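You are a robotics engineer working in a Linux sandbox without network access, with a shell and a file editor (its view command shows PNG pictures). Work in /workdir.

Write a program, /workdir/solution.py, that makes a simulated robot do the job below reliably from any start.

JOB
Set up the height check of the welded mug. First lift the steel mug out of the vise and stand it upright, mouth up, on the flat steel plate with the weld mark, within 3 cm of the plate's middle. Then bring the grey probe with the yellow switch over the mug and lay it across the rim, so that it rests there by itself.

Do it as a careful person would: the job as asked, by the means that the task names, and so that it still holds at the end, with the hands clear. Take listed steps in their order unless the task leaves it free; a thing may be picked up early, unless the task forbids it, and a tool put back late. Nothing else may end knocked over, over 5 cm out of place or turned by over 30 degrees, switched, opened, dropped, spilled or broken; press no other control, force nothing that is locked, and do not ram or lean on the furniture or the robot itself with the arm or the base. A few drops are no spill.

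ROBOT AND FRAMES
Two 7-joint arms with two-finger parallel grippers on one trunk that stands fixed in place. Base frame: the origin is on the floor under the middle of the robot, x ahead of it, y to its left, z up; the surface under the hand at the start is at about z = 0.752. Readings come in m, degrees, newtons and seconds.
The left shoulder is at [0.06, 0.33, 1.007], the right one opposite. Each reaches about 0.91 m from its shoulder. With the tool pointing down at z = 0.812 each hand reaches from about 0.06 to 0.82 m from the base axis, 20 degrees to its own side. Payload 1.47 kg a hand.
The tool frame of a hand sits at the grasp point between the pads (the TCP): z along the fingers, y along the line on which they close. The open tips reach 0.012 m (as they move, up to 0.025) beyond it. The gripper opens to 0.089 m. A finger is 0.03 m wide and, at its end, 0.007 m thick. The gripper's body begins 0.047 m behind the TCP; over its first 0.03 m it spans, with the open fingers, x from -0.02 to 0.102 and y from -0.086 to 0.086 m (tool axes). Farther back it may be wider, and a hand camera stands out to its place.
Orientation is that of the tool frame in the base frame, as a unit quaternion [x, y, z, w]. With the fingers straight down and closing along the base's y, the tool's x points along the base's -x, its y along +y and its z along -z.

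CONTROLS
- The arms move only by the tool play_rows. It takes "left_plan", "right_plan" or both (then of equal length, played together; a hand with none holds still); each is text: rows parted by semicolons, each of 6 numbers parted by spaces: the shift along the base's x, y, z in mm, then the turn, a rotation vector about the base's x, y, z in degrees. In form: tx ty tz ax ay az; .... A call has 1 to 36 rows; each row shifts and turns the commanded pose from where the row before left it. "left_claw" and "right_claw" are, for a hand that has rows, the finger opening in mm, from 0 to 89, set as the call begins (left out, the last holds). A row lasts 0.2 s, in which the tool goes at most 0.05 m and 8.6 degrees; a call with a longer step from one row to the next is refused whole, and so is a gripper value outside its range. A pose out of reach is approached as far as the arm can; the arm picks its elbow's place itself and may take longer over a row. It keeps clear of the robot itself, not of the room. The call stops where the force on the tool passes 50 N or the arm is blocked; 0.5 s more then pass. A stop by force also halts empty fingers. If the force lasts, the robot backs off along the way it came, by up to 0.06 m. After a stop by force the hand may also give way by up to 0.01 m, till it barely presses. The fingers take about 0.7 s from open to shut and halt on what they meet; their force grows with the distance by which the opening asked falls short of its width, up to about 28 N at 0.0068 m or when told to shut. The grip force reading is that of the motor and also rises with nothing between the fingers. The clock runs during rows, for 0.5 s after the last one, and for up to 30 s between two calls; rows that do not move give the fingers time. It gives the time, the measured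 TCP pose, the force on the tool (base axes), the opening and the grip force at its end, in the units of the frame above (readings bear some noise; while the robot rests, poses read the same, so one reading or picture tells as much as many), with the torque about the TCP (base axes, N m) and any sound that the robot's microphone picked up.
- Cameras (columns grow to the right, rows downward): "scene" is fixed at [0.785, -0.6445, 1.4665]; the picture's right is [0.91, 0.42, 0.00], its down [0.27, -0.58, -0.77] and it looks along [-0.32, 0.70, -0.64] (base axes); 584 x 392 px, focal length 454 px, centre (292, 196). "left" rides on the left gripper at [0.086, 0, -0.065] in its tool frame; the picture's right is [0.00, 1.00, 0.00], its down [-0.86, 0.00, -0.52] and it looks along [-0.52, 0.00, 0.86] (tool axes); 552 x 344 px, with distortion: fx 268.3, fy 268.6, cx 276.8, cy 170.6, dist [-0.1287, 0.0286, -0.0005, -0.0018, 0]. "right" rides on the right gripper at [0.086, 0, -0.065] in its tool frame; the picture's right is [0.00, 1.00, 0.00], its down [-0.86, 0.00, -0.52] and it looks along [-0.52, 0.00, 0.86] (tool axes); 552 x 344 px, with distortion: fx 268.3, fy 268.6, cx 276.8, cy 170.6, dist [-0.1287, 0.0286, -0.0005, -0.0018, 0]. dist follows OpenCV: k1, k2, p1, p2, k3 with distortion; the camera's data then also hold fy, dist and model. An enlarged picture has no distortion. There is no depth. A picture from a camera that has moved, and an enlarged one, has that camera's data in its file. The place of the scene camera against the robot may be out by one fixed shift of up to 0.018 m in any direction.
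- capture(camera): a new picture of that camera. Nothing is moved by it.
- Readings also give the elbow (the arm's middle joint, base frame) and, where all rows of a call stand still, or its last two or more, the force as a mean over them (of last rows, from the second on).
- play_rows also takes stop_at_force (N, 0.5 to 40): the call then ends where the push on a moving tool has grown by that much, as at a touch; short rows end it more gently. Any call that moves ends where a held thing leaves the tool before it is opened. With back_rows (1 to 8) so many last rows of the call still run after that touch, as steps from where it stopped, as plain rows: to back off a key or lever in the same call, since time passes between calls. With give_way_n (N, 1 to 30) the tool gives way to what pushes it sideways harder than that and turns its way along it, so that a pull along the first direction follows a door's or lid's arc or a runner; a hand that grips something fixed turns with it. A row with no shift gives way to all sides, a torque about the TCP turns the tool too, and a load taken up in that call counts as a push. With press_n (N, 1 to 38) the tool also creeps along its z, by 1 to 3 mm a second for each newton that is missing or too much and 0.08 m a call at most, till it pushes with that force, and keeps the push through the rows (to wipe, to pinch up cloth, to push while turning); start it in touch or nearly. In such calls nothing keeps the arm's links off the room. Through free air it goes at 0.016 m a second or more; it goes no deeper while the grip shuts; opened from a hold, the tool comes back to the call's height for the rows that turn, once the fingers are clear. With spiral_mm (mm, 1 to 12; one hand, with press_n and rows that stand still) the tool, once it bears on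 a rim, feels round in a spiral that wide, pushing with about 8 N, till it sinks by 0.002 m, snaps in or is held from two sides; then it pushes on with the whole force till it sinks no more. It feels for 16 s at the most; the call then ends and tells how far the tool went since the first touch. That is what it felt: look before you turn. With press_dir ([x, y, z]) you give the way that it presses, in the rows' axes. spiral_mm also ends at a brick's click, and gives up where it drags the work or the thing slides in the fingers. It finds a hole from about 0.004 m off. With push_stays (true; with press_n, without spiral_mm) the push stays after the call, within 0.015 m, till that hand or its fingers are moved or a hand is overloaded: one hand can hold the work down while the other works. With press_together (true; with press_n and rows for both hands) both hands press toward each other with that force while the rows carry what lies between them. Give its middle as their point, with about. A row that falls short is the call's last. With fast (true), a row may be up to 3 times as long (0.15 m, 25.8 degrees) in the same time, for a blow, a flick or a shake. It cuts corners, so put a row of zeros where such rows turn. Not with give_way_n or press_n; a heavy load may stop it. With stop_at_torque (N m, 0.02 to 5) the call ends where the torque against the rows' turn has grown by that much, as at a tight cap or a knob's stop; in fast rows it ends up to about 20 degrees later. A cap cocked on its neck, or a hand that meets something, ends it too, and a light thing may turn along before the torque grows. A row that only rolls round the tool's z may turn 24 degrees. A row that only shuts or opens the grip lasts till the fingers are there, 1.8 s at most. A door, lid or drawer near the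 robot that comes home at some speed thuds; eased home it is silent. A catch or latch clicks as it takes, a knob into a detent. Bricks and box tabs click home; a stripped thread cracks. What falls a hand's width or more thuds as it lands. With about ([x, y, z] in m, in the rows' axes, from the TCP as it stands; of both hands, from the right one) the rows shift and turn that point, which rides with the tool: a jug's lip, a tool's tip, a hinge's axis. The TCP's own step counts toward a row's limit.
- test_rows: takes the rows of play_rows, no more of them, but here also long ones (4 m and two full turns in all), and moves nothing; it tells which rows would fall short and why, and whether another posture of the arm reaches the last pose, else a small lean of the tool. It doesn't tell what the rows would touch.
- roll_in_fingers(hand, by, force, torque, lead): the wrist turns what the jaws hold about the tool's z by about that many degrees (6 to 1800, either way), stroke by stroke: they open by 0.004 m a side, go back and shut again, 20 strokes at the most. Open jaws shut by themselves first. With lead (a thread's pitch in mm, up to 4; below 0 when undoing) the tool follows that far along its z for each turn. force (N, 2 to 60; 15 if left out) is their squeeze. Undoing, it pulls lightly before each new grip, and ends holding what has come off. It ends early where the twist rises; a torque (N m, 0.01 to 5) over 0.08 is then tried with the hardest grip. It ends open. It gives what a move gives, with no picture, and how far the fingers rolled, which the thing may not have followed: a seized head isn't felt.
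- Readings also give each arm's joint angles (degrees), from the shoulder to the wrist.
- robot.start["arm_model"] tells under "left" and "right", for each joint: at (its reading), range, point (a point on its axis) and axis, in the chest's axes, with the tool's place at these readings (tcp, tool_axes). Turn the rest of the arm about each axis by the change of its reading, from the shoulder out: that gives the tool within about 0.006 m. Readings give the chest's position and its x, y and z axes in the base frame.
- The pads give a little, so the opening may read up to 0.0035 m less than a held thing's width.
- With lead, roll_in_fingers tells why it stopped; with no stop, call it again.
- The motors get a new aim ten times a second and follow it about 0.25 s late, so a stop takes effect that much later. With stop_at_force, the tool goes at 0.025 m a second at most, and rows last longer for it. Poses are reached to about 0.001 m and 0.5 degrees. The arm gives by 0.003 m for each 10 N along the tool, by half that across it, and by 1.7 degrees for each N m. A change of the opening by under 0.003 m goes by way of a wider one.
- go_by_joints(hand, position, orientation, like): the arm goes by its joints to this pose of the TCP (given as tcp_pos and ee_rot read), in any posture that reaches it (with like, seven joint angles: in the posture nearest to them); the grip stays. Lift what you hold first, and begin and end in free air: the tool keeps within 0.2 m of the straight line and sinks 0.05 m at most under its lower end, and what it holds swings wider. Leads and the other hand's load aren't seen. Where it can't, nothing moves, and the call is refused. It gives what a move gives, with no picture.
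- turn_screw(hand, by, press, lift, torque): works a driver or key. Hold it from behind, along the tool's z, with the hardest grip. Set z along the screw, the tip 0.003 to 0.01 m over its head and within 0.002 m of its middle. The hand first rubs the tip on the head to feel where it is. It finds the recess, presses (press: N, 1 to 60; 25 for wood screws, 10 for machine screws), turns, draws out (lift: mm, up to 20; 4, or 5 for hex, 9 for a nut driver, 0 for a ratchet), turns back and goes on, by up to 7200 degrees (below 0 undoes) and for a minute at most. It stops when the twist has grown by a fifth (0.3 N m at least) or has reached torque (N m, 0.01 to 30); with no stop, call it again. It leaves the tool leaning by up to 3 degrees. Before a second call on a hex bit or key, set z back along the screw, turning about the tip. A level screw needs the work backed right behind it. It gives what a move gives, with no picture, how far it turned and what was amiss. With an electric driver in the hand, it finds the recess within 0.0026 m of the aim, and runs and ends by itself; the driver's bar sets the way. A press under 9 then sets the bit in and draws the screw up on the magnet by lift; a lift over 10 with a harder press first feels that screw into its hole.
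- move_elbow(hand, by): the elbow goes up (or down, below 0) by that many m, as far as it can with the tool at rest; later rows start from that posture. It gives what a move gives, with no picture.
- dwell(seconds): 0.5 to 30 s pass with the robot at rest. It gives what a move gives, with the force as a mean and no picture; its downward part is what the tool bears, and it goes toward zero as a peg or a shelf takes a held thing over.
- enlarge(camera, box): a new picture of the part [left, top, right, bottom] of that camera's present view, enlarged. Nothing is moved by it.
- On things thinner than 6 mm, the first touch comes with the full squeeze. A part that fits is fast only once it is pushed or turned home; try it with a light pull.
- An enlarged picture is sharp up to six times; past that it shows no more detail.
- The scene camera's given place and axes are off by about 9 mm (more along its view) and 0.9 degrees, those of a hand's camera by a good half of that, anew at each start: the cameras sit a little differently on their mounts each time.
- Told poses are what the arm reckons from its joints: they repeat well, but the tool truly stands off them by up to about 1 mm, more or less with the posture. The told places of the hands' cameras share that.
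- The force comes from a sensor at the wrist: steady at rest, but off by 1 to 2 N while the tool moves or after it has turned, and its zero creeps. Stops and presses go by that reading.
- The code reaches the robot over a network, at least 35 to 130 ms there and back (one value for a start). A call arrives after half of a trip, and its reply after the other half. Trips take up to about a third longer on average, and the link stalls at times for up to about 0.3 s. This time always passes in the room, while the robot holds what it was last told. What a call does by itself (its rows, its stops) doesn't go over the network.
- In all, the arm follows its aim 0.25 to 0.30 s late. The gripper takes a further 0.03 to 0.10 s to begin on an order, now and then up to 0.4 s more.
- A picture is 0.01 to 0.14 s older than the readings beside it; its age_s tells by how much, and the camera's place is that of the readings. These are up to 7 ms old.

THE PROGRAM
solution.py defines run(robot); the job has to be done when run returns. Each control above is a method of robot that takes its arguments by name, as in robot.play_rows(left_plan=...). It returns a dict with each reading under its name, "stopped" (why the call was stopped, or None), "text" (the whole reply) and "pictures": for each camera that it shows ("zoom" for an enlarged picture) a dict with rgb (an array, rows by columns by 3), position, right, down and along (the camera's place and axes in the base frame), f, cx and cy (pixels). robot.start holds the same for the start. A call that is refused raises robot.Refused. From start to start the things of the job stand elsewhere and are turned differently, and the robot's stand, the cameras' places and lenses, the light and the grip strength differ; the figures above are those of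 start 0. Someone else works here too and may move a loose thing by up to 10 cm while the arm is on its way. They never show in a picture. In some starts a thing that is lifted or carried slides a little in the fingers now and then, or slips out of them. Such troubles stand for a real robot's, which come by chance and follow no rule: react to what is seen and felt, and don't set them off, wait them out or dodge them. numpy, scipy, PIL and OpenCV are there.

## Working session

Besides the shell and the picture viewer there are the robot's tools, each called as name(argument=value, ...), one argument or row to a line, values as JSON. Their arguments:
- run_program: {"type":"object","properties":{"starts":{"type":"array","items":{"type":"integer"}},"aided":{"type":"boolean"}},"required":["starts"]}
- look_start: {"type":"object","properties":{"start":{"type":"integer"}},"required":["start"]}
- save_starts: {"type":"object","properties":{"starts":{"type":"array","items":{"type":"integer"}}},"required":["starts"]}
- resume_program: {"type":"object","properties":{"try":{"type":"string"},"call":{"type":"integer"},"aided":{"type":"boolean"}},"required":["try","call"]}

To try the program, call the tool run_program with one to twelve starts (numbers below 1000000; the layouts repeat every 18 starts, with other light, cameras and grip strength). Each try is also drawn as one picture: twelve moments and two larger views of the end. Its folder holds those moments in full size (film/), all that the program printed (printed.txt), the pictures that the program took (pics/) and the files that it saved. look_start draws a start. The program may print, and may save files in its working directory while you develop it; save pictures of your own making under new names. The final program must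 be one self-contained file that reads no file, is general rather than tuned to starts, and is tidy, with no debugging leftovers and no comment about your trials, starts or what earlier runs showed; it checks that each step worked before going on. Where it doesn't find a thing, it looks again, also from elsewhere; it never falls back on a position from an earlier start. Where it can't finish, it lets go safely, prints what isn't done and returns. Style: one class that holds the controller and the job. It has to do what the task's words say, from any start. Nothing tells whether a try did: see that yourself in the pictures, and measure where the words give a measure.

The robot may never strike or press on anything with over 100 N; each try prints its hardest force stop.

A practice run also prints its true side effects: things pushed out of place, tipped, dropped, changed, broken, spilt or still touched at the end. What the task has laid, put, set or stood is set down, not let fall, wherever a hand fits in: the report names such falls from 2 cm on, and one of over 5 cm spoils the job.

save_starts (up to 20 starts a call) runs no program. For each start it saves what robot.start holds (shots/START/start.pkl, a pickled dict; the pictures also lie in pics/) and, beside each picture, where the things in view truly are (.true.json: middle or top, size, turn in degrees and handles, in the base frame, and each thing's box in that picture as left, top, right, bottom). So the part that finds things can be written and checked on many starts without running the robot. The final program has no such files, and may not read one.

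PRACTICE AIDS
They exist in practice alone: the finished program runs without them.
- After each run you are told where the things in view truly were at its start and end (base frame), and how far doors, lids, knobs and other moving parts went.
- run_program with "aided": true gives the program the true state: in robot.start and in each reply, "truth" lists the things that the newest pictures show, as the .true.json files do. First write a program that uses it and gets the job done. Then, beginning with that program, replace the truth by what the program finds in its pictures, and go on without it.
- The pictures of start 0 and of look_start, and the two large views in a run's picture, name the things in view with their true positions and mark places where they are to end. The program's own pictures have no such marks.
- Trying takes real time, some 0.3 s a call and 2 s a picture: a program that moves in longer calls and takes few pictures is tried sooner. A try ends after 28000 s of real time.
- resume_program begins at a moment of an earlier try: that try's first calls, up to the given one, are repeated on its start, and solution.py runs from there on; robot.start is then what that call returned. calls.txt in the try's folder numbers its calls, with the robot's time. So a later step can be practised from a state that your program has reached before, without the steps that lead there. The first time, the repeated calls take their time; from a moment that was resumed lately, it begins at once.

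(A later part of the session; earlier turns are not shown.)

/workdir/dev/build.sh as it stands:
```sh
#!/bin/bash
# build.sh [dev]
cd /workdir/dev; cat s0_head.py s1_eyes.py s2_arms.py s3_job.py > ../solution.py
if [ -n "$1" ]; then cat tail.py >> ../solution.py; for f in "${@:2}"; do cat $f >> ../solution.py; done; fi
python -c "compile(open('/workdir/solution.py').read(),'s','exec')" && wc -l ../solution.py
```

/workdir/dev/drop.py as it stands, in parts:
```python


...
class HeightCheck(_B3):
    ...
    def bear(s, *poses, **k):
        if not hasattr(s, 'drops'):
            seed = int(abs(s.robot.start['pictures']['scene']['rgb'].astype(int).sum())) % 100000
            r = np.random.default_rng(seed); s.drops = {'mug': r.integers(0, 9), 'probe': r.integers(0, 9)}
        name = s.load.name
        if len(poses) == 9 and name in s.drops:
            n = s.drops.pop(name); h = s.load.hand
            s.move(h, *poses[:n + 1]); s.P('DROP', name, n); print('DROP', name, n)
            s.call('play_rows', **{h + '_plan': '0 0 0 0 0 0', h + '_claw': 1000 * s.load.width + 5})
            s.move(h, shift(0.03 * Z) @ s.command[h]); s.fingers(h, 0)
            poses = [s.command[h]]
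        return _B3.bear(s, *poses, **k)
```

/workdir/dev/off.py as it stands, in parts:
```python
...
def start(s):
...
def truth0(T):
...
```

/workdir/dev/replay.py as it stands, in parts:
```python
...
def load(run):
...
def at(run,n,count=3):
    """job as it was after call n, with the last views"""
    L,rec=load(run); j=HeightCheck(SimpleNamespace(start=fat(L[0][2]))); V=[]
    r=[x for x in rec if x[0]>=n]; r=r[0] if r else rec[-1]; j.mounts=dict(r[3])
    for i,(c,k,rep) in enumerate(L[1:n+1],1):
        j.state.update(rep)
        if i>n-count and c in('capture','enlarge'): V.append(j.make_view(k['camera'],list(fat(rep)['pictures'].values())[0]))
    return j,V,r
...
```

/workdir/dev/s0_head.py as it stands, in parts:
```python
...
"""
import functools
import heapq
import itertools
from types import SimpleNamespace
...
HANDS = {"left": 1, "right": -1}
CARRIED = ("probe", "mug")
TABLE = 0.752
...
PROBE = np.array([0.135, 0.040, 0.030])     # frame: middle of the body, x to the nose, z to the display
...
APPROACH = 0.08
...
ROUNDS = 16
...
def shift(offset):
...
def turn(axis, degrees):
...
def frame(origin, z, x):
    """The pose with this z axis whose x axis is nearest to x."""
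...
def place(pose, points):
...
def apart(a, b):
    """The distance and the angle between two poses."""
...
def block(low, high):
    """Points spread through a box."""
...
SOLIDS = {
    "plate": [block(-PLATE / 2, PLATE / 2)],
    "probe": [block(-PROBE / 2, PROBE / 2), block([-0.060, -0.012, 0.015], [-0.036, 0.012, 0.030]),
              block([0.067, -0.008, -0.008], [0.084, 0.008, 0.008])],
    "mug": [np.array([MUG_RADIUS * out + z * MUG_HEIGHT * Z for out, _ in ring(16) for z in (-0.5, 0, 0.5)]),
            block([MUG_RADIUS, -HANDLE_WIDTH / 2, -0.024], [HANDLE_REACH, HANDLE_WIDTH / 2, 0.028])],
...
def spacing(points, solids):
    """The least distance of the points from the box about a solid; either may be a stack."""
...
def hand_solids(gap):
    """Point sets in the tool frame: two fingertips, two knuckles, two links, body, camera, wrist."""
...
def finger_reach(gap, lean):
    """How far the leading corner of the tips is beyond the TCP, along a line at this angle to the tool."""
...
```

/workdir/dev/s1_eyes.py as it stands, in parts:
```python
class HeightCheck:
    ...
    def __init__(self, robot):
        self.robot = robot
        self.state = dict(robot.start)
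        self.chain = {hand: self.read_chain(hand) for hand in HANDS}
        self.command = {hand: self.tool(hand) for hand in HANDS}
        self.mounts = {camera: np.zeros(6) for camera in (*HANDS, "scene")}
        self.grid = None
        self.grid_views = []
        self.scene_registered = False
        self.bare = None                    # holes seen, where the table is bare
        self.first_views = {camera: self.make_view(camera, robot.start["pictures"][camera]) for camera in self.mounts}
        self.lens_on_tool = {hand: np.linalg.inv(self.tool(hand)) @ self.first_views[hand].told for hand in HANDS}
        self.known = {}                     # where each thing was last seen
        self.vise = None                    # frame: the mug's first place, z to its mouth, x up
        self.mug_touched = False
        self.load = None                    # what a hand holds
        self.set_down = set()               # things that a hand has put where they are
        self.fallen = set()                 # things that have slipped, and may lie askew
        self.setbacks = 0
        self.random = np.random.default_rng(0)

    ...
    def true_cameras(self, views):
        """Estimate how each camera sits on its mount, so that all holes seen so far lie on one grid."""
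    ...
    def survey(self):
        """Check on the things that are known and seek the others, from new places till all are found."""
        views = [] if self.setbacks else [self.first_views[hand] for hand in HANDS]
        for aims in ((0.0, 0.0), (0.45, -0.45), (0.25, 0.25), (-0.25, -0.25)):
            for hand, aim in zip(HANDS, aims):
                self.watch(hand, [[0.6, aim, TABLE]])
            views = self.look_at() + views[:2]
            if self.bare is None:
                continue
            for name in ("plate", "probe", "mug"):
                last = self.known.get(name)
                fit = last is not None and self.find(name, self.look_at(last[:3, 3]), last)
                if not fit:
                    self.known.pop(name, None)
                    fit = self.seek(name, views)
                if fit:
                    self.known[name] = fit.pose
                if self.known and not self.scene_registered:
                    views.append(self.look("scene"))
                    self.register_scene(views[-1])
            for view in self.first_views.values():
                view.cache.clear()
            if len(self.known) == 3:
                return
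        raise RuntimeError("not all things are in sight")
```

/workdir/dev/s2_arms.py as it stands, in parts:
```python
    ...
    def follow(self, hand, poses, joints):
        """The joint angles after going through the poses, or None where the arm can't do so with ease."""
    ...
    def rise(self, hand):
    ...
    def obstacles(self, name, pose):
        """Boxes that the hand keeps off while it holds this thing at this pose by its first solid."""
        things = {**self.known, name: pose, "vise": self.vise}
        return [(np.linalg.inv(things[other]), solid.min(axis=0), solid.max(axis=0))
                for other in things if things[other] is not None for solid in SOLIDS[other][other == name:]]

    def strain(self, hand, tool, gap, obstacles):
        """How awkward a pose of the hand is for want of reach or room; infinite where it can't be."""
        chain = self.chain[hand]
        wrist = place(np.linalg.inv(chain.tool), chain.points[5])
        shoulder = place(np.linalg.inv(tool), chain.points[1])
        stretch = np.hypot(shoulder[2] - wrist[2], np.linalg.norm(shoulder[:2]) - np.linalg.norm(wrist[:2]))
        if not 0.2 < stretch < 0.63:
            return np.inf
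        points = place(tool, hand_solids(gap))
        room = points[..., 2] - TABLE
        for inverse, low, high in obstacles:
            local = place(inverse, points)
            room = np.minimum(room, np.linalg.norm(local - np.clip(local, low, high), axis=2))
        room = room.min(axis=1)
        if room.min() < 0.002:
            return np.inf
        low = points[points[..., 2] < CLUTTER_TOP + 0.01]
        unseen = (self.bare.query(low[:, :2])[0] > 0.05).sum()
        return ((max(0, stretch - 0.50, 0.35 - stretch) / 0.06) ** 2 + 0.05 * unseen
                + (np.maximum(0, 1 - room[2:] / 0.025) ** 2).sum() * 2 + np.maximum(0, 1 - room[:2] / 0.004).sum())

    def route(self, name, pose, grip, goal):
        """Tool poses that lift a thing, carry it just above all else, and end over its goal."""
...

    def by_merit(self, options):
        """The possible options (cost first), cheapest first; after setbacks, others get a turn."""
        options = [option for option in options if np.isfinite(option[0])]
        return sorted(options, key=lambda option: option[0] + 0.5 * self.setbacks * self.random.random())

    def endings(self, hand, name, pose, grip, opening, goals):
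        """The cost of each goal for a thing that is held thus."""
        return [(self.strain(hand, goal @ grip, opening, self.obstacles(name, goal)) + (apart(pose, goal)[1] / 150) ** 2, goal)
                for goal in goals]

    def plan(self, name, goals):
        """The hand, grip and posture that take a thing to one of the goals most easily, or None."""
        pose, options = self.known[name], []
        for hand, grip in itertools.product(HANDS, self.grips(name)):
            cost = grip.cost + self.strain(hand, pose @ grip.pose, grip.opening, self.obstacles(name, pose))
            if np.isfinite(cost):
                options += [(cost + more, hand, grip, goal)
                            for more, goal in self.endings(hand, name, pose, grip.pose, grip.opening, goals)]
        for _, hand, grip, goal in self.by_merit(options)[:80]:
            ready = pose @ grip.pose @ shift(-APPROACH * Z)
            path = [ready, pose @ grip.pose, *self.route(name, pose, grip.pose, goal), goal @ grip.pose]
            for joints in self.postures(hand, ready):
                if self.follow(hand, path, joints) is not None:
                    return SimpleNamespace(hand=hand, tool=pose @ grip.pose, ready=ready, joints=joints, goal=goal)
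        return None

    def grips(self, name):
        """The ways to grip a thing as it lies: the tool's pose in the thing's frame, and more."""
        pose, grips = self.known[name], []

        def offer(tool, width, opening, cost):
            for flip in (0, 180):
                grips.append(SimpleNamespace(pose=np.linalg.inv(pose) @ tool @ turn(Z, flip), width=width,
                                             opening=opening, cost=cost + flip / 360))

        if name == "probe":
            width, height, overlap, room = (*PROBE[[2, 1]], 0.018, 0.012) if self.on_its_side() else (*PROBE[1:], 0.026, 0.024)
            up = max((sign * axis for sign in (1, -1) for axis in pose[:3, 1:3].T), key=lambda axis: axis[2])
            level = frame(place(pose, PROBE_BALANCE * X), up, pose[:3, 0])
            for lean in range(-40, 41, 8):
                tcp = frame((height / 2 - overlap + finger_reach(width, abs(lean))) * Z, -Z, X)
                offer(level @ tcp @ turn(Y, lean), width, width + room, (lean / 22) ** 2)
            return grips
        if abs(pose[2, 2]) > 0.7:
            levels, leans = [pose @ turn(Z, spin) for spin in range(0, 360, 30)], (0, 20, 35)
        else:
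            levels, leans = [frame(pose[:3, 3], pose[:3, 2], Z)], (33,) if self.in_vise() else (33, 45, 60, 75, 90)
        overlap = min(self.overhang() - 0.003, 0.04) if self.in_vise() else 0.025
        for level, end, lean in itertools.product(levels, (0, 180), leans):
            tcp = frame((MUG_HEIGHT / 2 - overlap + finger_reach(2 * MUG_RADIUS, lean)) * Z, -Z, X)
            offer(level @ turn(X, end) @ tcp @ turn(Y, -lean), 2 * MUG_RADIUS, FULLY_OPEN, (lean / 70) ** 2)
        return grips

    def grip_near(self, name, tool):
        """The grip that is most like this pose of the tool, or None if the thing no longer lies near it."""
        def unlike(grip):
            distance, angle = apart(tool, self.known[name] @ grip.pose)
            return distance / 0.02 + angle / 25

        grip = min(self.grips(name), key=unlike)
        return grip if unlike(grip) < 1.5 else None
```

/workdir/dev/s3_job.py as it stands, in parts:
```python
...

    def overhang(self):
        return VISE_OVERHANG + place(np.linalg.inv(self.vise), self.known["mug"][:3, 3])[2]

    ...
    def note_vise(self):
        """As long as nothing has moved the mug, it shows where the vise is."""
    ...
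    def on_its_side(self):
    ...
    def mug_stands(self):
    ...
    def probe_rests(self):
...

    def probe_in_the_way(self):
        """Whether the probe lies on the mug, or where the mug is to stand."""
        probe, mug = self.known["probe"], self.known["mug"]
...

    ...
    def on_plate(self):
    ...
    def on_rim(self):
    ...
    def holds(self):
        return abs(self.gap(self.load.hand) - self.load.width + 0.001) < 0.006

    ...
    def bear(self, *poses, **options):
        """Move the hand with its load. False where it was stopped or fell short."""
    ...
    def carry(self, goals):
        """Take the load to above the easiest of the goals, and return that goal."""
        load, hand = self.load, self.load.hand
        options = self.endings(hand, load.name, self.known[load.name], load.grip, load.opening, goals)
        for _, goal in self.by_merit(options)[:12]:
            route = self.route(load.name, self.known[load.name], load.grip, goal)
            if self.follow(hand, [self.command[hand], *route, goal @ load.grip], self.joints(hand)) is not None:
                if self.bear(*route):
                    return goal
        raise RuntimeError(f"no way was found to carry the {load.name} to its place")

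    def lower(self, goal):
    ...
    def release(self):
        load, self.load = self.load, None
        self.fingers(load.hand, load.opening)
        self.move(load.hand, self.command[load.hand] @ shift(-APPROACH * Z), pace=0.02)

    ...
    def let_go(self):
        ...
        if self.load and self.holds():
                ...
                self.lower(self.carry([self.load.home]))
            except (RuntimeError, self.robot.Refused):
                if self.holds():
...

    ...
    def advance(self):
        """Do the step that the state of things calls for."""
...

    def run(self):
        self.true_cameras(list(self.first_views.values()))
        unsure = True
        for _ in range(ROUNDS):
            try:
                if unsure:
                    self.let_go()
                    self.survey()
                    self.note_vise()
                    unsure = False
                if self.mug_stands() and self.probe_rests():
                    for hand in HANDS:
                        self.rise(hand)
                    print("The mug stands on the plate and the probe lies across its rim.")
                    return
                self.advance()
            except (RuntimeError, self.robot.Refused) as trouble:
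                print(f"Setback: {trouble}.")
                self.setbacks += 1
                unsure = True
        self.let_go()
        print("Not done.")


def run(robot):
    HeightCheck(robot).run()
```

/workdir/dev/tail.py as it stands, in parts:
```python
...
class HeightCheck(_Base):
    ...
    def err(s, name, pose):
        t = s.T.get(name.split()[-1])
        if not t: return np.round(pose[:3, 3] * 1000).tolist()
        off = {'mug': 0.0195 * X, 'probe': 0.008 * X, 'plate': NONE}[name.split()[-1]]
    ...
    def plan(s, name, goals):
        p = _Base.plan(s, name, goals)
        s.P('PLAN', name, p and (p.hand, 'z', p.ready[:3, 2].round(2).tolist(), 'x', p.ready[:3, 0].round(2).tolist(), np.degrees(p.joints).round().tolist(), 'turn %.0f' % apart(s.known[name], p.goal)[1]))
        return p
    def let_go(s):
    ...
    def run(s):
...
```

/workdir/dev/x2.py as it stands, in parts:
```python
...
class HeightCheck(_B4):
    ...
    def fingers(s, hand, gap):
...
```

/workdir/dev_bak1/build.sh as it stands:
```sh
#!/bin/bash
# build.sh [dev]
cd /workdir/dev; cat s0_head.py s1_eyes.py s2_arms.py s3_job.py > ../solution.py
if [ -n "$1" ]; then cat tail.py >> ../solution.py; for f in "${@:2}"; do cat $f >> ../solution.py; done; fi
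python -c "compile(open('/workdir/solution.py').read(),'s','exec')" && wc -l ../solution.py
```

```bash
cd /workdir/dev && python - <<'E'
s=open('s2_arms.py').read()
def rep(old,new):
    global s
    assert s.count(old)==1,(s.count(old),old)
    s=s.replace(old,new)
rep('''        """Boxes that the hand keeps off while it holds this thing at this pose by its first solid."""
        things = {**self.known, name: pose, "vise": self.vise}
        return [(np.linalg.inv(things[other]), solid.min(axis=0), solid.max(axis=0))
                for other in things if things[other] is not None for solid in SOLIDS[other][other == name:]]

    def strain(self, hand, tool, gap, obstacles):
        """How awkward a pose of the hand is for want of reach or room; infinite where it can't be."""
        chain = self.chain[hand]
''','''        """The places and solids that the hand keeps off while it holds this thing, by its first solid, at this pose."""
        things = {**self.known, name: pose, "vise": self.vise}
        return [(where, SOLIDS[other][other == name:]) for other, where in things.items() if where is not None]

    def strain(self, hand, name, pose, grip):
        """How awkward it is, for want of reach or room, to hold a thing thus; infinite where it can't be."""
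        chain, tool, parts = self.chain[hand], pose @ grip.pose, hand_solids(grip.opening)
''')
rep('''        points = place(tool, hand_solids(gap))
        room = points[..., 2] - TABLE
        for inverse, low, high in obstacles:
            local = place(inverse, points)
            room = np.minimum(room, np.linalg.norm(local - np.clip(local, low, high), axis=2))
        room = room.min(axis=1)
''','''        points = place(tool, parts)
        room = points[..., 2].min(axis=1) - TABLE
        for where, solids in self.obstacles(name, pose):
            local, back = place(np.linalg.inv(where), points), np.linalg.inv(tool) @ where
            for solid in solids:
                room = np.min([room, spacing(local, solid), spacing(place(back, solid), parts)], axis=0)
''')
a=s.index('    def by_merit'); b=s.index('    def grips')
s=s[:a]+'''    def by_merit(self, options):
        """The possible options (cost first), cheapest first; after setbacks, others get a turn."""
        options = [(cost + 0.3 * self.setbacks * self.random.random(), *option) for cost, *option in options]
        return sorted((option for option in options if np.isfinite(option[0])), key=lambda option: option[0])

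    def endings(self, hand, name, grip, goals):
        """The easiest goals for a thing that is held thus, each after its cost."""
        return self.by_merit((self.strain(hand, name, goal, grip) + (apart(self.known[name], goal)[1] / 150) ** 2, goal)
                             for goal in goals)[:12]

    def plan(self, name, goals):
        """The hand, grip and posture that take a thing to one of the goals most easily, or None."""
        pose, best, bound = self.known[name], None, np.inf
        options = self.by_merit((grip.cost + self.strain(hand, name, pose, grip), hand, grip)
                                for hand, grip in itertools.product(HANDS, self.grips(name)))
        for cost, hand, grip in options[:100]:
            if cost >= bound:
                break
            tool = pose @ grip.pose
            ready = tool @ shift(-APPROACH * Z)
            postures = [joints for joints in self.postures(hand, ready)
                        if self.follow(hand, [ready, tool], joints) is not None]
            endings = self.endings(hand, name, grip, goals) if postures else []
            for (more, goal), joints in itertools.product(endings, postures):
                if cost + more >= bound:
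                    break
                path = [ready, tool, *self.route(name, pose, grip.pose, goal), goal @ grip.pose]
                if self.follow(hand, path, joints) is not None:
                    best = SimpleNamespace(hand=hand, tool=tool, ready=ready, joints=joints, goal=goal)
                    bound = cost + more - 0.2
        return best

'''+s[b:]
rep('''            width, height, overlap, room = (*PROBE[[2, 1]], 0.018, 0.012) if self.on_its_side() else (*PROBE[1:], 0.026, 0.024)
''','''            width, height, overlap = (*PROBE[[2, 1]], 0.018) if self.on_its_side() else (*PROBE[1:], 0.026)
''')
rep('''            for lean in range(-40, 41, 8):
                tcp = frame((height / 2 - overlap + finger_reach(width, abs(lean))) * Z, -Z, X)
                offer(level @ tcp @ turn(Y, lean), width, width + room, (lean / 22) ** 2)
''','''            for lean, off in itertools.product(range(-56, 57, 8), (0, 0.025, -0.025, 0.045, -0.045)):
                tcp = frame([off, 0, height / 2 - overlap + finger_reach(width, abs(lean))], -Z, X)
                offer(level @ tcp @ turn(Y, lean), width, 1.4 * width, (lean / 22) ** 2 + (off / 0.013) ** 2)
''')
a=s.index('    def grip_near')
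s=s[:a]+'''    def grip_near(self, hand, name, tool):
        """The possible grip that is most like this pose of the tool, or None if the thing no longer lies near it."""
        pose = self.known[name]
        options = [(np.divide(apart(tool, pose @ grip.pose), [0.02, 25]).sum(), grip) for grip in self.grips(name)]
        for unlike, grip in sorted(options, key=lambda option: option[0]):
            if unlike < 1.5 and np.isfinite(self.strain(hand, name, pose, grip)):
                return grip
        return None

'''
open('s2_arms.py','w').write(s)
E
grep -n "grip" s3_job.py
```

```text
84:        """Look at a thing and set the open hand before it. The grip, or None if it is no longer near the tool pose."""
87:        grip = self.grip_near(name, tool)
88:        if grip:
89:            self.fingers(hand, grip.opening)
90:            self.expect(self.move(hand, self.known[name] @ grip.pose @ shift(-0.06 * Z)),
92:        return grip
96:        grip = self.line_up(hand, name, tool)
97:        self.expect(grip, f"the {name} has moved away from the hand")
98:        tool = self.known[name] @ grip.pose
105:        self.load = SimpleNamespace(hand=hand, name=name, width=grip.width, opening=grip.opening, home=self.known[name],
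106:                                    grip=np.linalg.inv(self.known[name]) @ self.tool(hand))
113:        self.known[load.name] = self.tool(load.hand) @ np.linalg.inv(load.grip)
128:        poses = tool @ nudge(lattice(slides, [0], slides, [0], swivels, [0])) @ np.linalg.inv(load.grip)
134:            load.grip = np.linalg.inv(fit.pose) @ tool
140:        options = self.endings(hand, load.name, self.known[load.name], load.grip, load.opening, goals)
142:            route = self.route(load.name, self.known[load.name], load.grip, goal)
143:            if self.follow(hand, [self.command[hand], *route, goal @ load.grip], self.joints(hand)) is not None:
150:        hand, tool = self.load.hand, goal @ self.load.grip
200:        self.bear(self.route(name, self.known[name], self.load.grip, plan.goal)[0], pace=0.012)
```

```bash
cd /workdir/dev && python - <<'E'
s=open('s3_job.py').read()
def rep(old,new):
    global s
    assert s.count(old)==1,(s.count(old),old)
    s=s.replace(old,new)
rep("self.load.width + 0.001","self.load.grip.width + 0.001")
rep("self.grip_near(name, tool)","self.grip_near(hand, name, tool)")
rep('''        self.load = SimpleNamespace(hand=hand, name=name, width=grip.width, opening=grip.opening, home=self.known[name],
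                                    grip=np.linalg.inv(self.known[name]) @ self.tool(hand))
''','''        grip.pose = np.linalg.inv(self.known[name]) @ self.tool(hand)
        self.load = SimpleNamespace(hand=hand, name=name, grip=grip, home=self.known[name])
''')
rep("self.tool(load.hand) @ np.linalg.inv(load.grip)","self.tool(load.hand) @ np.linalg.inv(load.grip.pose)")
rep("[0])) @ np.linalg.inv(load.grip)","[0])) @ np.linalg.inv(load.grip.pose)")
rep("load.grip = np.linalg.inv(fit.pose) @ tool","load.grip.pose = np.linalg.inv(fit.pose) @ tool")
rep('''        load, hand = self.load, self.load.hand
        options = self.endings(hand, load.name, self.known[load.name], load.grip, load.opening, goals)
        for _, goal in self.by_merit(options)[:12]:
            route = self.route(load.name, self.known[load.name], load.grip, goal)
            if self.follow(hand, [self.command[hand], *route, goal @ load.grip], self.joints(hand)) is not None:
                if self.bear(*route):
                    return goal
        raise RuntimeError(f"no way was found to carry the {load.name} to its place")
''','''        hand, name, grip = self.load.hand, self.load.name, self.load.grip
        for _, goal in self.endings(hand, name, grip, goals):
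            route = self.route(name, self.known[name], grip.pose, goal)
            path = [self.command[hand], *route, goal @ grip.pose]
            if self.follow(hand, path, self.joints(hand)) is not None and self.bear(*route):
                return goal
        raise RuntimeError(f"no way was found to carry the {name} to its place")
''')
rep("goal @ self.load.grip\n","goal @ self.load.grip.pose\n")
rep("self.fingers(load.hand, load.opening)","self.fingers(load.hand, load.grip.opening)")
rep("self.load.grip, plan.goal)[0]","self.load.grip.pose, plan.goal)[0]")
rep('''    def probe_in_the_way(self):''','''    def undone(self):
        """What is still to be done, in words."""
        steps = ["stand the mug on the plate", "lay the probe across its rim"]
        if not self.all_found() or not self.mug_stands():
            return steps
        return [] if self.probe_rests() else steps[1:]

    def probe_in_the_way(self):''')
rep('''    def overhang(self):''','''    def all_found(self):
        return self.known.keys() >= {"plate", *CARRIED}

    def overhang(self):''')
a=s.index("    def run(self):"); b=s.index("def run(robot)")
s=s[:a]+'''    def run(self):
        self.true_cameras(list(self.first_views.values()))
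        unsure = True
        for _ in range(ROUNDS):
            try:
                if unsure:
                    self.let_go()
                    self.survey()
                    self.note_vise()
                    unsure = False
                if not self.undone():
                    break
                self.advance()
            except self.troubles as trouble:
                print(f"Setback: {trouble}.")
                self.setbacks += 1
                unsure = True
        with contextlib.suppress(*self.troubles):
            self.let_go()
            for hand in HANDS:
                self.rise(hand)
        if self.undone():
            print(f"Not done: {'; '.join(self.undone())}.")
        else:
            print("The mug stands on the plate and the probe lies across its rim.")


'''+s[b:]
rep("except (RuntimeError, self.robot.Refused):","except self.troubles:")
open('s3_job.py','w').write(s)

s=open('s1_eyes.py').read()
rep("        self.robot = robot\n","        self.robot = robot\n        self.troubles = (RuntimeError, robot.Refused)\n")
rep('for name in ("plate", "probe", "mug"):','for name in ("plate", "probe", "mug", "pendant"):')
rep("if len(self.known) == 3:","if self.all_found():")
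open('s1_eyes.py','w').write(s)
s=open('s0_head.py').read()
rep("import functools\nimport heapq\n","import contextlib\nimport functools\n")
rep("block([-0.060, -0.012, 0.015], [-0.036, 0.012, 0.030])","block([-0.060, -0.012, 0.015], [-0.032, 0.012, 0.030])")
open('s0_head.py','w').write(s)
s=open('tail.py').read()
rep("if not t: return np.round","if not t or 'pendant' in name: return np.round")
rep("'turn %.0f' % apart(s.known[name], p.goal)[1]))","'turn %.0f' % apart(s.known[name], p.goal)[1], 'at', (1000 * place(np.linalg.inv(s.known[name]), p.tool[:3, 3])).round().tolist()))")
open('tail.py','w').write(s)
for f in ('off.py','replay.py'):
    s=open(f).read().replace("SimpleNamespace(start=","SimpleNamespace(Refused=OSError,start="); open(f,'w').write(s)
s=open('drop.py').read().replace("s.load.width","s.load.grip.width"); open('drop.py','w').write(s)
E
cat > t12.py <<'E'
# plan offline from the truth, all layouts
from off import *
for s in map(int,sys.argv[1:]):
    j,V,T=start(s); j.true_cameras(V); G=truth0(T)
    G['pendant']=shift(T['laser height probe']['centre'])@turn(Z,T['laser height probe']['yaw'])@shift([.010,.318,-.015])@turn(Z,-142)@shift([.004,.101,0])
    j.known=dict(G); j.note_vise(); out=[]
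    for name in('mug','probe'):
        t=time.time(); p=j.plan(name,j.on_plate() if name=='mug' else j.on_rim())
        out.append('%s %.1fs '%(name,time.time()-t)+('none' if not p else '%s z%s x%s at %s turn %.0f'%(p.hand,p.tool[:3,2].round(1),p.tool[:3,0].round(1),(1000*place(np.linalg.inv(j.known[name]),p.tool[:3,3])).round(),apart(j.known[name],p.goal)[1])))
        j.known[name]=p.goal; j.set_down.add(name)
    print(s,' | '.join(out),flush=True)
E
(python t12.py 0 1 2 3 4 5 6 7 8 > /tmp/a.txt &  python t12.py 9 10 11 12 13 14 15 16 17 > /tmp/b.txt; wait); cat /tmp/a.txt /tmp/b.txt
```

```text
0 mug 0.0s right z[ 0.8 -0.  -0.5] x[0.5 0.  0.8] at [ 0. -0. 62.] turn 92 | probe 0.1s left z[ 0.4  0.  -0.9] x[0.9 0.  0.4] at [ 8.  0. 17.] turn 45
1 mug 0.1s right z[ 0.8 -0.  -0.5] x[0.5 0.  0.8] at [ 0. -0. 62.] turn 101 | probe 0.1s left z[ 0.4  0.  -0.9] x[0.9 0.  0.4] at [ 8.  0. 17.] turn 0
2 mug 0.0s right z[ 0.8 -0.  -0.5] x[0.5 0.  0.8] at [ 0. -0. 62.] turn 108 | probe 0.1s left z[ 0.4  0.  -0.9] x[0.9 0.  0.4] at [ 8.  0. 17.] turn 0
3 mug 0.1s right z[ 0.8 -0.  -0.5] x[0.5 0.  0.8] at [ 0.  0. 62.] turn 101 | probe 0.1s left z[ 0.4  0.  -0.9] x[0.9 0.  0.4] at [ 8.  0. 17.] turn 0
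4 mug 0.1s right z[ 0.8 -0.  -0.5] x[0.5 0.  0.8] at [ 0. -0. 62.] turn 101 | probe 0.2s left z[ 0.4  0.  -0.9] x[0.9 0.  0.4] at [ 8.  0. 17.] turn 0
5 mug 0.1s left z[ 0.6  0.6 -0.5] x[0.4 0.4 0.8] at [-0. -0. 62.] turn 92 | probe 0.2s left z[ 0.  0. -1.] x[0.7 0.7 0. ] at [ 8.  0. 13.] turn 0
6 mug 0.0s right z[ 0.8 -0.  -0.5] x[0.5 0.  0.8] at [ 0.  0. 62.] turn 90 | probe 0.2s left z[ 0.4  0.  -0.9] x[0.9 0.  0.4] at [ 8.  0. 17.] turn 45
7 mug 0.1s right z[ 0.8 -0.  -0.5] x[0.5 0.  0.8] at [ 0.  0. 62.] turn 90 | probe 0.3s left z[ 0.3  0.  -1. ] x[1.  0.  0.3] at [ 8.  0. 16.] turn 45
8 mug 0.0s right z[ 0.8 -0.  -0.5] x[0.5 0.  0.8] at [ 0.  0. 62.] turn 92 | probe 0.2s left z[ 0.4  0.  -0.9] x[0.9 0.  0.4] at [ 8.  0. 17.] turn 15
9 mug 0.1s left z[ 0.8 -0.  -0.5] x[0.5 0.  0.8] at [ 0. -0. 62.] turn 92 | probe 0.2s left z[ 0.1  0.  -1. ] x[1.  0.  0.1] at [ 8.  0. 15.] turn 0
10 mug 0.1s right z[ 0.8 -0.  -0.5] x[0.5 0.  0.8] at [ 0. -0. 62.] turn 101 | probe 0.2s left z[ 0.4  0.  -0.9] x[0.9 0.  0.4] at [ 8.  0. 17.] turn 0
11 mug 0.0s right z[ 0.8 -0.  -0.5] x[0.5 0.  0.8] at [ 0. -0. 62.] turn 108 | probe 0.1s left z[ 0.4  0.  -0.9] x[0.9 0.  0.4] at [ 8.  0. 17.] turn 0
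12 mug 0.1s right z[ 0.8 -0.  -0.5] x[0.5 0.  0.8] at [ 0. -0. 62.] turn 92 | probe 0.2s left z[ 0.4  0.  -0.9] x[0.9 0.  0.4] at [ 8.  0. 17.] turn 45
13 mug 0.0s right z[ 0.8 -0.  -0.5] x[0.5 0.  0.8] at [ 0. -0. 62.] turn 90 | probe 0.2s left z[ 0.4  0.  -0.9] x[0.9 0.  0.4] at [ 8.  0. 17.] turn 45
14 mug 0.1s right z[ 0.8 -0.  -0.5] x[0.5 0.  0.8] at [ 0.  0. 62.] turn 101 | probe 0.2s left z[ 0.3  0.  -1. ] x[1.  0.  0.3] at [ 8.  0. 16.] turn 45
15 mug 0.0s right z[ 0.8 -0.  -0.5] x[0.5 0.  0.8] at [ 0. -0. 62.] turn 92 | probe 0.1s left z[ 0.4  0.  -0.9] x[0.9 0.  0.4] at [ 8.  0. 17.] turn 0
16 mug 0.1s right z[ 0.8 -0.  -0.5] x[0.5 0.  0.8] at [ 0. -0. 62.] turn 116 | probe 0.1s left z[ 0.4  0.  -0.9] x[0.9 0.  0.4] at [ 8.  0. 17.] turn 30
17 mug 0.0s right z[ 0.8 -0.  -0.5] x[0.5 0.  0.8] at [ 0. -0. 62.] turn 108 | probe 0.2s left z[ 0.4  0.  -0.9] x[0.9 0.  0.4] at [ 8.  0. 17.] turn 45
```

```bash
cd /workdir/dev && ./build.sh dev
```

```text
1288 ../solution.py
```

run_program(
  starts=[0,2,5,7,9,14,16,26],
  aided=true,
)

```text
start 0: the program ran to its end; ended at 301 s after 362 calls; force stops 0; side effects: none; picture: runs/017_start0/film.png
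truly, at the start (base frame, m): steel mug middle [0.786, -0.089, 0.856], turned 90.0 degrees; weld test plate middle [0.474, -0.21, 0.758], turned 41.0 degrees; laser height probe middle [0.746, 0.07, 0.767], turned 0.0 degrees; clear spatter guard middle [0.722, -0.319, 0.787], turned -96.0 degrees
truly, at the end (base frame, m): steel mug middle [0.495, -0.215, 0.819], turned -14.0 degrees; weld test plate middle [0.474, -0.21, 0.758], turned 41.0 degrees; laser height probe middle [0.746, 0.07, 0.767], turned 0.0 degrees
truly, parts that move: vise jaw slides from -70 (shut) to 36 (open) mm: 0 at the start, 0 to 0 on the way, 0 at the end; probe switch turns from 0 (shut) to 60 (open) degrees: 0 at the start, 0 to 0 on the way, 0 at the end; vise screw turns from 0 (shut) to 360 (open) degrees: 0 at the start, 0 to 0 on the way, 0 at the end; pendant stop button slides from 0 (shut) to 6 (open) mm: 0 at the start, 0 to 0 on the way, 0 at the end; pendant enabling button slides from 0 (shut) to 3 (open) mm: -0 at the start, -0 to -0 on the way, -0 at the end; RUN key slides from 0 (shut) to 2 (open) mm: -0 at the start, -0 to -0 on the way, -0 at the end; pendant mode switch turns from 0 (shut) to 60 (open) degrees: 0 at the start, 0 to 0 on the way, 0 at the end; SPEED key slides from 0 (shut) to 2 (open) mm: -0 at the start, -0 to -0 on the way, -0 at the end
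Setback: no way was found to take the next step.
Setback: no way was found to take the next step.
Setback: no way was found to take the next step.
Setback: no way was found to take the next step.
Setback: no way was found to take the next step.
Setback: no way was found to take the next step.
Setback: no way was found to take the next step.
Setback: no way was found to take the next step.
Setback: no way was found to take the next step.
Setback: no way was found to take the next step.
Setback: no way was found to take the next step.
Setback: no way was found to take the next step.
Setback: no way was found to take the next step.
Setback: no way was found to take the next step.
Setback: no way was found to take the next step.
Not done: lay the probe across its rim.

start 2: the program ran to its end; ended at 148 s after 143 calls; force stops 0; side effects: none; picture: runs/017_start2/film.png
truly, at the start (base frame, m): steel mug middle [0.786, -0.089, 0.856], turned 90.0 degrees; weld test plate middle [0.516, 0.005, 0.758], turned 57.0 degrees; laser height probe middle [0.746, 0.07, 0.767], turned 0.0 degrees
truly, at the end (base frame, m): steel mug middle [0.508, -0.012, 0.819], turned -120.0 degrees; weld test plate middle [0.516, 0.005, 0.758], turned 57.0 degrees; laser height probe middle [0.519, 0.003, 0.889], turned 0.0 degrees
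truly, parts that move: vise jaw slides from -70 (shut) to 36 (open) mm: 0 at the start, 0 to 0 on the way, 0 at the end; probe switch turns from 0 (shut) to 60 (open) degrees: 0 at the start, 0 to 0 on the way, 0 at the end; vise screw turns from 0 (shut) to 360 (open) degrees: 0 at the start, 0 to 0 on the way, 0 at the end; pendant stop button slides from 0 (shut) to 6 (open) mm: 0 at the start, 0 to 0 on the way, 0 at the end; pendant enabling button slides from 0 (shut) to 3 (open) mm: -0 at the start, -0 to -0 on the way, -0 at the end; RUN key slides from 0 (shut) to 2 (open) mm: -0 at the start, -0 to -0 on the way, -0 at the end; pendant mode switch turns from 0 (shut) to 60 (open) degrees: 0 at the start, 0 to 0 on the way, 0 at the end; SPEED key slides from 0 (shut) to 2 (open) mm: -0 at the start, -0 to -0 on the way, -0 at the end
Setback: the mug is not where it was.
The mug stands on the plate and the probe lies across its rim.

start 5: the program ran to its end; ended at 109 s after 91 calls; force stops 0; side effects: none; picture: runs/017_start5/film.png
truly, at the start (base frame, m): steel mug middle [0.654, 0.528, 0.856], turned 135.0 degrees; weld test plate middle [0.479, 0.247, 0.758], turned -45.0 degrees; laser height probe middle [0.513, 0.612, 0.767], turned 45.0 degrees; probe switch middle [0.474, 0.573, 0.789], turned to 0.0 degrees (shut 0.0, open 60.0); pendant stop button middle [0.452, 0.765, 0.836], slid to 0.0 (shut 0.0, open 0.006); pendant enabling button middle [0.396, 0.742, 0.796], slid to -0.0 (shut 0.0, open 0.003); vise jaw middle [0.707, 0.488, 0.822], slid to 0.0 (shut -0.07, open 0.036); RUN key middle [0.321, 0.794, 0.812], slid to -0.0 (shut 0.0, open 0.002); HOLD key middle [0.293, 0.797, 0.812], slid to -0.0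 (shut 0.0, open 0.002); machine vise middle [0.703, 0.492, 0.798], turned -45.0 degrees; GAS key middle [0.265, 0.801, 0.812], slid to -0.0 (shut 0.0, open 0.002); SPEED key middle [0.325, 0.822, 0.812], slid to -0.0 (shut 0.0, open 0.002); REC key middle [0.297, 0.826, 0.812], slid to -0.0 (shut 0.0, open 0.002); CLEAR key middle [0.236, 0.804, 0.812], slid to -0.0 (shut 0.0, open 0.002); DEL key middle [0.268, 0.829, 0.812], slid to -0.0 (shut 0.0, open 0.002)
truly, at the end (base frame, m): steel mug middle [0.484, 0.264, 0.819], turned 75.0 degrees; weld test plate middle [0.479, 0.247, 0.758], turned -45.0 degrees; laser height probe middle [0.479, 0.245, 0.889], turned 45.0 degrees; probe switch middle [0.44, 0.206, 0.911], turned to 0.0 degrees (shut 0.0, open 60.0); clear spatter guard middle [0.771, 0.32, 0.787], turned -51.0 degrees; vise jaw middle [0.707, 0.488, 0.822], slid to 0.0 (shut -0.07, open 0.036); machine vise middle [0.703, 0.492, 0.798], turned -45.0 degrees; vise screw middle [0.833, 0.362, 0.821], turned to 0.0 degrees (shut 0.0, open 360.0)
truly, parts that move: probe switch turns from 0 (shut) to 60 (open) degrees: 0 at the start, 0 to 0 on the way, 0 at the end; pendant stop button slides from 0 (shut) to 6 (open) mm: 0 at the start, 0 to 0 on the way, 0 at the end; pendant enabling button slides from 0 (shut) to 3 (open) mm: -0 at the start, -0 to -0 on the way, -0 at the end; vise jaw slides from -70 (shut) to 36 (open) mm: 0 at the start, 0 to 0 on the way, 0 at the end; RUN key slides from 0 (shut) to 2 (open) mm: -0 at the start, -0 to -0 on the way, -0 at the end; HOLD key slides from 0 (shut) to 2 (open) mm: -0 at the start, -0 to -0 on the way, -0 at the end; GAS key slides from 0 (shut) to 2 (open) mm: -0 at the start, -0 to -0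 on the way, -0 at the end; SPEED key slides from 0 (shut) to 2 (open) mm: -0 at the start, -0 to -0 on the way, -0 at the end
The mug stands on the plate and the probe lies across its rim.

start 7: the program ran to its end; ended at 225 s after 169 calls; force stops 0; side effects: none; picture: runs/017_start7/film.png
truly, at the start (base frame, m): steel mug middle [0.686, 0.011, 0.856], turned 90.0 degrees; weld test plate middle [0.45, -0.216, 0.758], turned 155.0 degrees; laser height probe middle [0.646, 0.17, 0.767], turned 0.0 degrees; probe switch middle [0.59, 0.17, 0.789], turned to 0.0 degrees (shut 0.0, open 60.0); clear spatter guard middle [0.622, -0.219, 0.787], turned -96.0 degrees
truly, at the end (base frame, m): steel mug middle [0.472, -0.217, 0.819], turned 0.0 degrees; weld test plate middle [0.45, -0.216, 0.758], turned 155.0 degrees; laser height probe middle [0.679, 0.111, 0.776], turned 15.0 degrees; clear spatter guard middle [0.622, -0.219, 0.787], turned -96.0 degrees
truly, parts that move: probe switch turns from 0 (shut) to 60 (open) degrees: 0 at the start, 0 to 0.5 on the way, 0.5 at the end; vise jaw slides from -70 (shut) to 36 (open) mm: 0 at the start, 0 to 0 on the way, -0 at the end; vise screw turns from 0 (shut) to 360 (open) degrees: 0 at the start, 0 to 0 on the way, -0 at the end; pendant stop button slides from 0 (shut) to 6 (open) mm: 0 at the start, 0 to 0 on the way, 0 at the end; pendant enabling button slides from 0 (shut) to 3 (open) mm: -0 at the start, -0 to -0 on the way, -0 at the end; RUN key slides from 0 (shut) to 2 (open) mm: -0 at the start, -0 to -0 on the way, -0 at the end; pendant mode switch turns from 0 (shut) to 60 (open) degrees: 0 at the start, 0 to 0 on the way, 0 at the end; SPEED key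 slides from 0 (shut) to 2 (open) mm: -0 at the start, -0 to -0 on the way, -0 at the end
Setback: the probe slipped out of the fingers.
Setback: the probe is not where it was.
Setback: the probe is not where it was.
Setback: the left hand can't rise.
Setback: the left hand can't rise.
Setback: the left hand can't rise.
Setback: the left hand can't rise.
Setback: the left hand can't rise.
Setback: the left hand can't rise.
Setback: the left hand can't rise.
Setback: the left hand can't rise.
Setback: the left hand can't rise.
Setback: the left hand can't rise.
Setback: the left hand can't rise.
Setback: the left hand can't rise.
Not done: stand the mug on the plate; lay the probe across its rim.

start 9: the program ran to its end; ended at 112 s after 94 calls; force stops 0; side effects: none; picture: runs/017_start9/film.png
truly, at the start (base frame, m): steel mug middle [0.686, -0.089, 0.856], turned 90.0 degrees; weld test plate middle [0.412, 0.035, 0.758], turned 41.0 degrees; laser height probe middle [0.646, 0.07, 0.767], turned 0.0 degrees; probe switch middle [0.59, 0.07, 0.789], turned to 0.0 degrees (shut 0.0, open 60.0); GAS key middle [0.603, 0.379, 0.812], slid to -0.0 (shut 0.0, open 0.002); HOLD key middle [0.621, 0.356, 0.812], slid to -0.0 (shut 0.0, open 0.002); clear spatter guard middle [0.622, -0.319, 0.787], turned -96.0 degrees; pendant enabling button middle [0.655, 0.245, 0.796], slid to -0.0 (shut 0.0, open 0.003); CLEAR key middle [0.586, 0.401, 0.812], slid to -0.0 (shut 0.0, open 0.002)
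truly, at the end (base frame, m): steel mug middle [0.432, 0.046, 0.819], turned 30.0 degrees; weld test plate middle [0.412, 0.035, 0.758], turned 41.0 degrees; laser height probe middle [0.416, 0.036, 0.889], turned 0.0 degrees; probe switch middle [0.36, 0.035, 0.911], turned to 0.0 degrees (shut 0.0, open 60.0); pendant enabling button middle [0.655, 0.245, 0.796], slid to -0.0 (shut 0.0, open 0.003); vise jaw middle [0.695, -0.155, 0.822], slid to 0.0 (shut -0.07, open 0.036); pendant stop button middle [0.71, 0.221, 0.836], slid to 0.0 (shut 0.0, open 0.006); machine vise middle [0.695, -0.149, 0.798], turned -90.0 degrees; RUN key middle [0.638, 0.334, 0.812], slid to -0.0 (shut 0.0, open 0.002); HOLD key middle [0.621, 0.356, 0.812], slid to -0.0 (shut 0.0, open 0.002)
truly, parts that move: probe switch turns from 0 (shut) to 60 (open) degrees: 0 at the start, 0 to 0 on the way, 0 at the end; GAS key slides from 0 (shut) to 2 (open) mm: -0 at the start, -0 to -0 on the way, -0 at the end; HOLD key slides from 0 (shut) to 2 (open) mm: -0 at the start, -0 to -0 on the way, -0 at the end; pendant enabling button slides from 0 (shut) to 3 (open) mm: -0 at the start, -0 to -0 on the way, -0 at the end; CLEAR key slides from 0 (shut) to 2 (open) mm: -0 at the start, -0 to -0 on the way, -0 at the end; vise jaw slides from -70 (shut) to 36 (open) mm: 0 at the start, 0 to 0 on the way, 0 at the end; vise screw turns from 0 (shut) to 360 (open) degrees: 0 at the start, 0 to 0 on the way, 0 at the end; pendant stop button slides from 0 (shut) to 6 (open) mm: 0 at the start, 0 to 0 on the way, 0 at the end
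The mug stands on the plate and the probe lies across its rim.

start 14: the program ran to its end; ended at 118 s after 95 calls; force stops 0; side effects: none; picture: runs/017_start14/film.png
truly, at the start (base frame, m): steel mug middle [0.736, 0.061, 0.856], turned 90.0 degrees; weld test plate middle [0.526, -0.176, 0.758], turned 111.0 degrees; laser height probe middle [0.695, 0.22, 0.767], turned 0.0 degrees; probe switch middle [0.64, 0.22, 0.789], turned to 0.0 degrees (shut 0.0, open 60.0); clear spatter guard middle [0.672, -0.169, 0.787], turned -96.0 degrees
truly, at the end (base frame, m): steel mug middle [0.54, -0.188, 0.819], turned -45.0 degrees; weld test plate middle [0.526, -0.176, 0.758], turned 111.0 degrees; laser height probe middle [0.526, -0.177, 0.889], turned -45.0 degrees; probe switch middle [0.487, -0.137, 0.911], turned to 0.0 degrees (shut 0.0, open 60.0); clear spatter guard middle [0.672, -0.169, 0.787], turned -96.0 degrees; vise screw middle [0.745, -0.183, 0.821], turned to 0.0 degrees (shut 0.0, open 360.0); vise jaw middle [0.745, -0.005, 0.822], slid to 0.0 (shut -0.07, open 0.036); machine vise middle [0.745, 0.001, 0.798], turned -90.0 degrees
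truly, parts that move: probe switch turns from 0 (shut) to 60 (open) degrees: 0 at the start, 0 to 0 on the way, 0 at the end; vise jaw slides from -70 (shut) to 36 (open) mm: 0 at the start, 0 to 0 on the way, 0 at the end; vise screw turns from 0 (shut) to 360 (open) degrees: 0 at the start, 0 to 0 on the way, 0 at the end; pendant stop button slides from 0 (shut) to 6 (open) mm: 0 at the start, 0 to 0 on the way, 0 at the end; pendant enabling button slides from 0 (shut) to 3 (open) mm: -0 at the start, -0 to -0 on the way, -0 at the end; RUN key slides from 0 (shut) to 2 (open) mm: -0 at the start, -0 to -0 on the way, -0 at the end; pendant mode switch turns from 0 (shut) to 60 (open) degrees: 0 at the start, 0 to 0 on the way, 0 at the end; SPEED key slides from 0 (shut) to 2 (open) mm: -0 at the start, -0 to -0 on the way, -0 at the end
The mug stands on the plate and the probe lies across its rim.

start 16: the program ran to its end; ended at 278 s after 266 calls; force stops 0; side effects: none; picture: runs/017_start16/film.png
truly, at the start (base frame, m): steel mug middle [0.786, -0.039, 0.856], turned 90.0 degrees; weld test plate middle [0.598, -0.136, 0.758], turned -109.0 degrees; laser height probe middle [0.746, 0.12, 0.767], turned 0.0 degrees; probe switch middle [0.69, 0.12, 0.789], turned to 0.0 degrees (shut 0.0, open 60.0); pendant enabling button middle [0.755, 0.295, 0.796], slid to -0.0 (shut 0.0, open 0.003)
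truly, at the end (base frame, m): steel mug middle [0.604, -0.155, 0.819], turned -75.0 degrees; weld test plate middle [0.598, -0.136, 0.758], turned -109.0 degrees; laser height probe middle [0.598, -0.137, 0.889], turned -44.0 degrees; probe switch middle [0.558, -0.098, 0.911], turned to 0.0 degrees (shut 0.0, open 60.0); vise jaw middle [0.795, -0.105, 0.822], slid to 0.0 (shut -0.07, open 0.036); clear spatter guard middle [0.722, -0.269, 0.787], turned -96.0 degrees; machine vise middle [0.795, -0.099, 0.798], turned -90.0 degrees; vise screw middle [0.795, -0.283, 0.821], turned to 0.0 degrees (shut 0.0, open 360.0)
truly, parts that move: probe switch turns from 0 (shut) to 60 (open) degrees: 0 at the start, 0 to 0 on the way, 0 at the end; pendant enabling button slides from 0 (shut) to 3 (open) mm: -0 at the start, -0 to -0 on the way, -0 at the end; vise jaw slides from -70 (shut) to 36 (open) mm: 0 at the start, 0 to 0 on the way, 0 at the end; vise screw turns from 0 (shut) to 360 (open) degrees: 0 at the start, 0 to 0 on the way, 0 at the end; pendant stop button slides from 0 (shut) to 6 (open) mm: 0 at the start, 0 to 0 on the way, 0 at the end; RUN key slides from 0 (shut) to 2 (open) mm: -0 at the start, -0 to -0 on the way, -0 at the end; pendant mode switch turns from 0 (shut) to 60 (open) degrees: 0 at the start, 0 to 0 on the way, 0 at the end; SPEED key slides from 0 (shut) to 2 (open) mm: -0 at the start, -0 to -0 on the way, -0 at the end
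Setback: the probe has moved away from the hand.
Setback: no way was found to take the next step.
Setback: no way was found to take the next step.
Setback: no way was found to take the next step.
Setback: no way was found to take the next step.
Setback: no way was found to take the next step.
Setback: no way was found to take the next step.
The mug stands on the plate and the probe lies across its rim.

start 26: the program ran to its end; ended at 119 s after 93 calls; force stops 0; side effects: none; picture: runs/017_start26/film.png
truly, at the start (base frame, m): steel mug middle [0.736, -0.139, 0.856], turned 90.0 degrees; weld test plate middle [0.481, -0.149, 0.758], turned 161.0 degrees; laser height probe middle [0.696, 0.02, 0.767], turned 0.0 degrees; probe switch middle [0.64, 0.02, 0.789], turned to 0.0 degrees (shut 0.0, open 60.0); pendant enabling button middle [0.705, 0.195, 0.796], slid to -0.0 (shut 0.0, open 0.003); HOLD key middle [0.671, 0.306, 0.812], slid to -0.0 (shut 0.0, open 0.002); GAS key middle [0.653, 0.329, 0.812], slid to -0.0 (shut 0.0, open 0.002); RUN key middle [0.688, 0.284, 0.812], slid to -0.0 (shut 0.0, open 0.002); CLEAR key middle [0.636, 0.351, 0.812], slid to -0.0 (shut 0.0, open 0.002); pendant stop button middle [0.76, 0.171, 0.836], slid to 0.0 (shut 0.0, open 0.006); REC key middle [0.694, 0.324, 0.812], slid to -0.0 (shut 0.0, open 0.002); DEL key middle [0.676, 0.347, 0.812], slid to -0.0 (shut 0.0, open 0.002); SPEED key middle [0.711, 0.302, 0.812], slid to -0.0 (shut 0.0, open 0.002); HOME key middle [0.659, 0.369, 0.812], slid to -0.0 (shut 0.0, open 0.002); X plus key middle [0.717, 0.342, 0.812], slid to -0.0 (shut 0.0, open 0.002); Y plus key middle [0.699, 0.364, 0.812], slid to -0.0 (shut 0.0, open 0.002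)
truly, at the end (base frame, m): steel mug middle [0.5, -0.153, 0.819], turned -16.0 degrees; weld test plate middle [0.481, -0.149, 0.758], turned 161.0 degrees; laser height probe middle [0.483, -0.147, 0.889], turned -16.0 degrees; probe switch middle [0.429, -0.132, 0.911], turned to 0.0 degrees (shut 0.0, open 60.0); vise jaw middle [0.745, -0.205, 0.822], slid to 0.0 (shut -0.07, open 0.036); machine vise middle [0.745, -0.199, 0.798], turned -90.0 degrees; clear spatter guard middle [0.672, -0.369, 0.787], turned -96.0 degrees; vise screw middle [0.745, -0.383, 0.821], turned to 0.0 degrees (shut 0.0, open 360.0)
truly, parts that move: probe switch turns from 0 (shut) to 60 (open) degrees: 0 at the start, 0 to 0 on the way, 0 at the end; pendant enabling button slides from 0 (shut) to 3 (open) mm: -0 at the start, -0 to -0 on the way, -0 at the end; HOLD key slides from 0 (shut) to 2 (open) mm: -0 at the start, -0 to -0 on the way, -0 at the end; GAS key slides from 0 (shut) to 2 (open) mm: -0 at the start, -0 to -0 on the way, -0 at the end; RUN key slides from 0 (shut) to 2 (open) mm: -0 at the start, -0 to -0 on the way, -0 at the end; CLEAR key slides from 0 (shut) to 2 (open) mm: -0 at the start, -0 to -0 on the way, -0 at the end; pendant stop button slides from 0 (shut) to 6 (open) mm: 0 at the start, 0 to 0 on the way, 0 at the end; REC key slides from 0 (shut) to 2 (open) mm: -0 at the start, -0 to -0 on the way, -0 at the end
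The mug stands on the plate and the probe lies across its rim.
```

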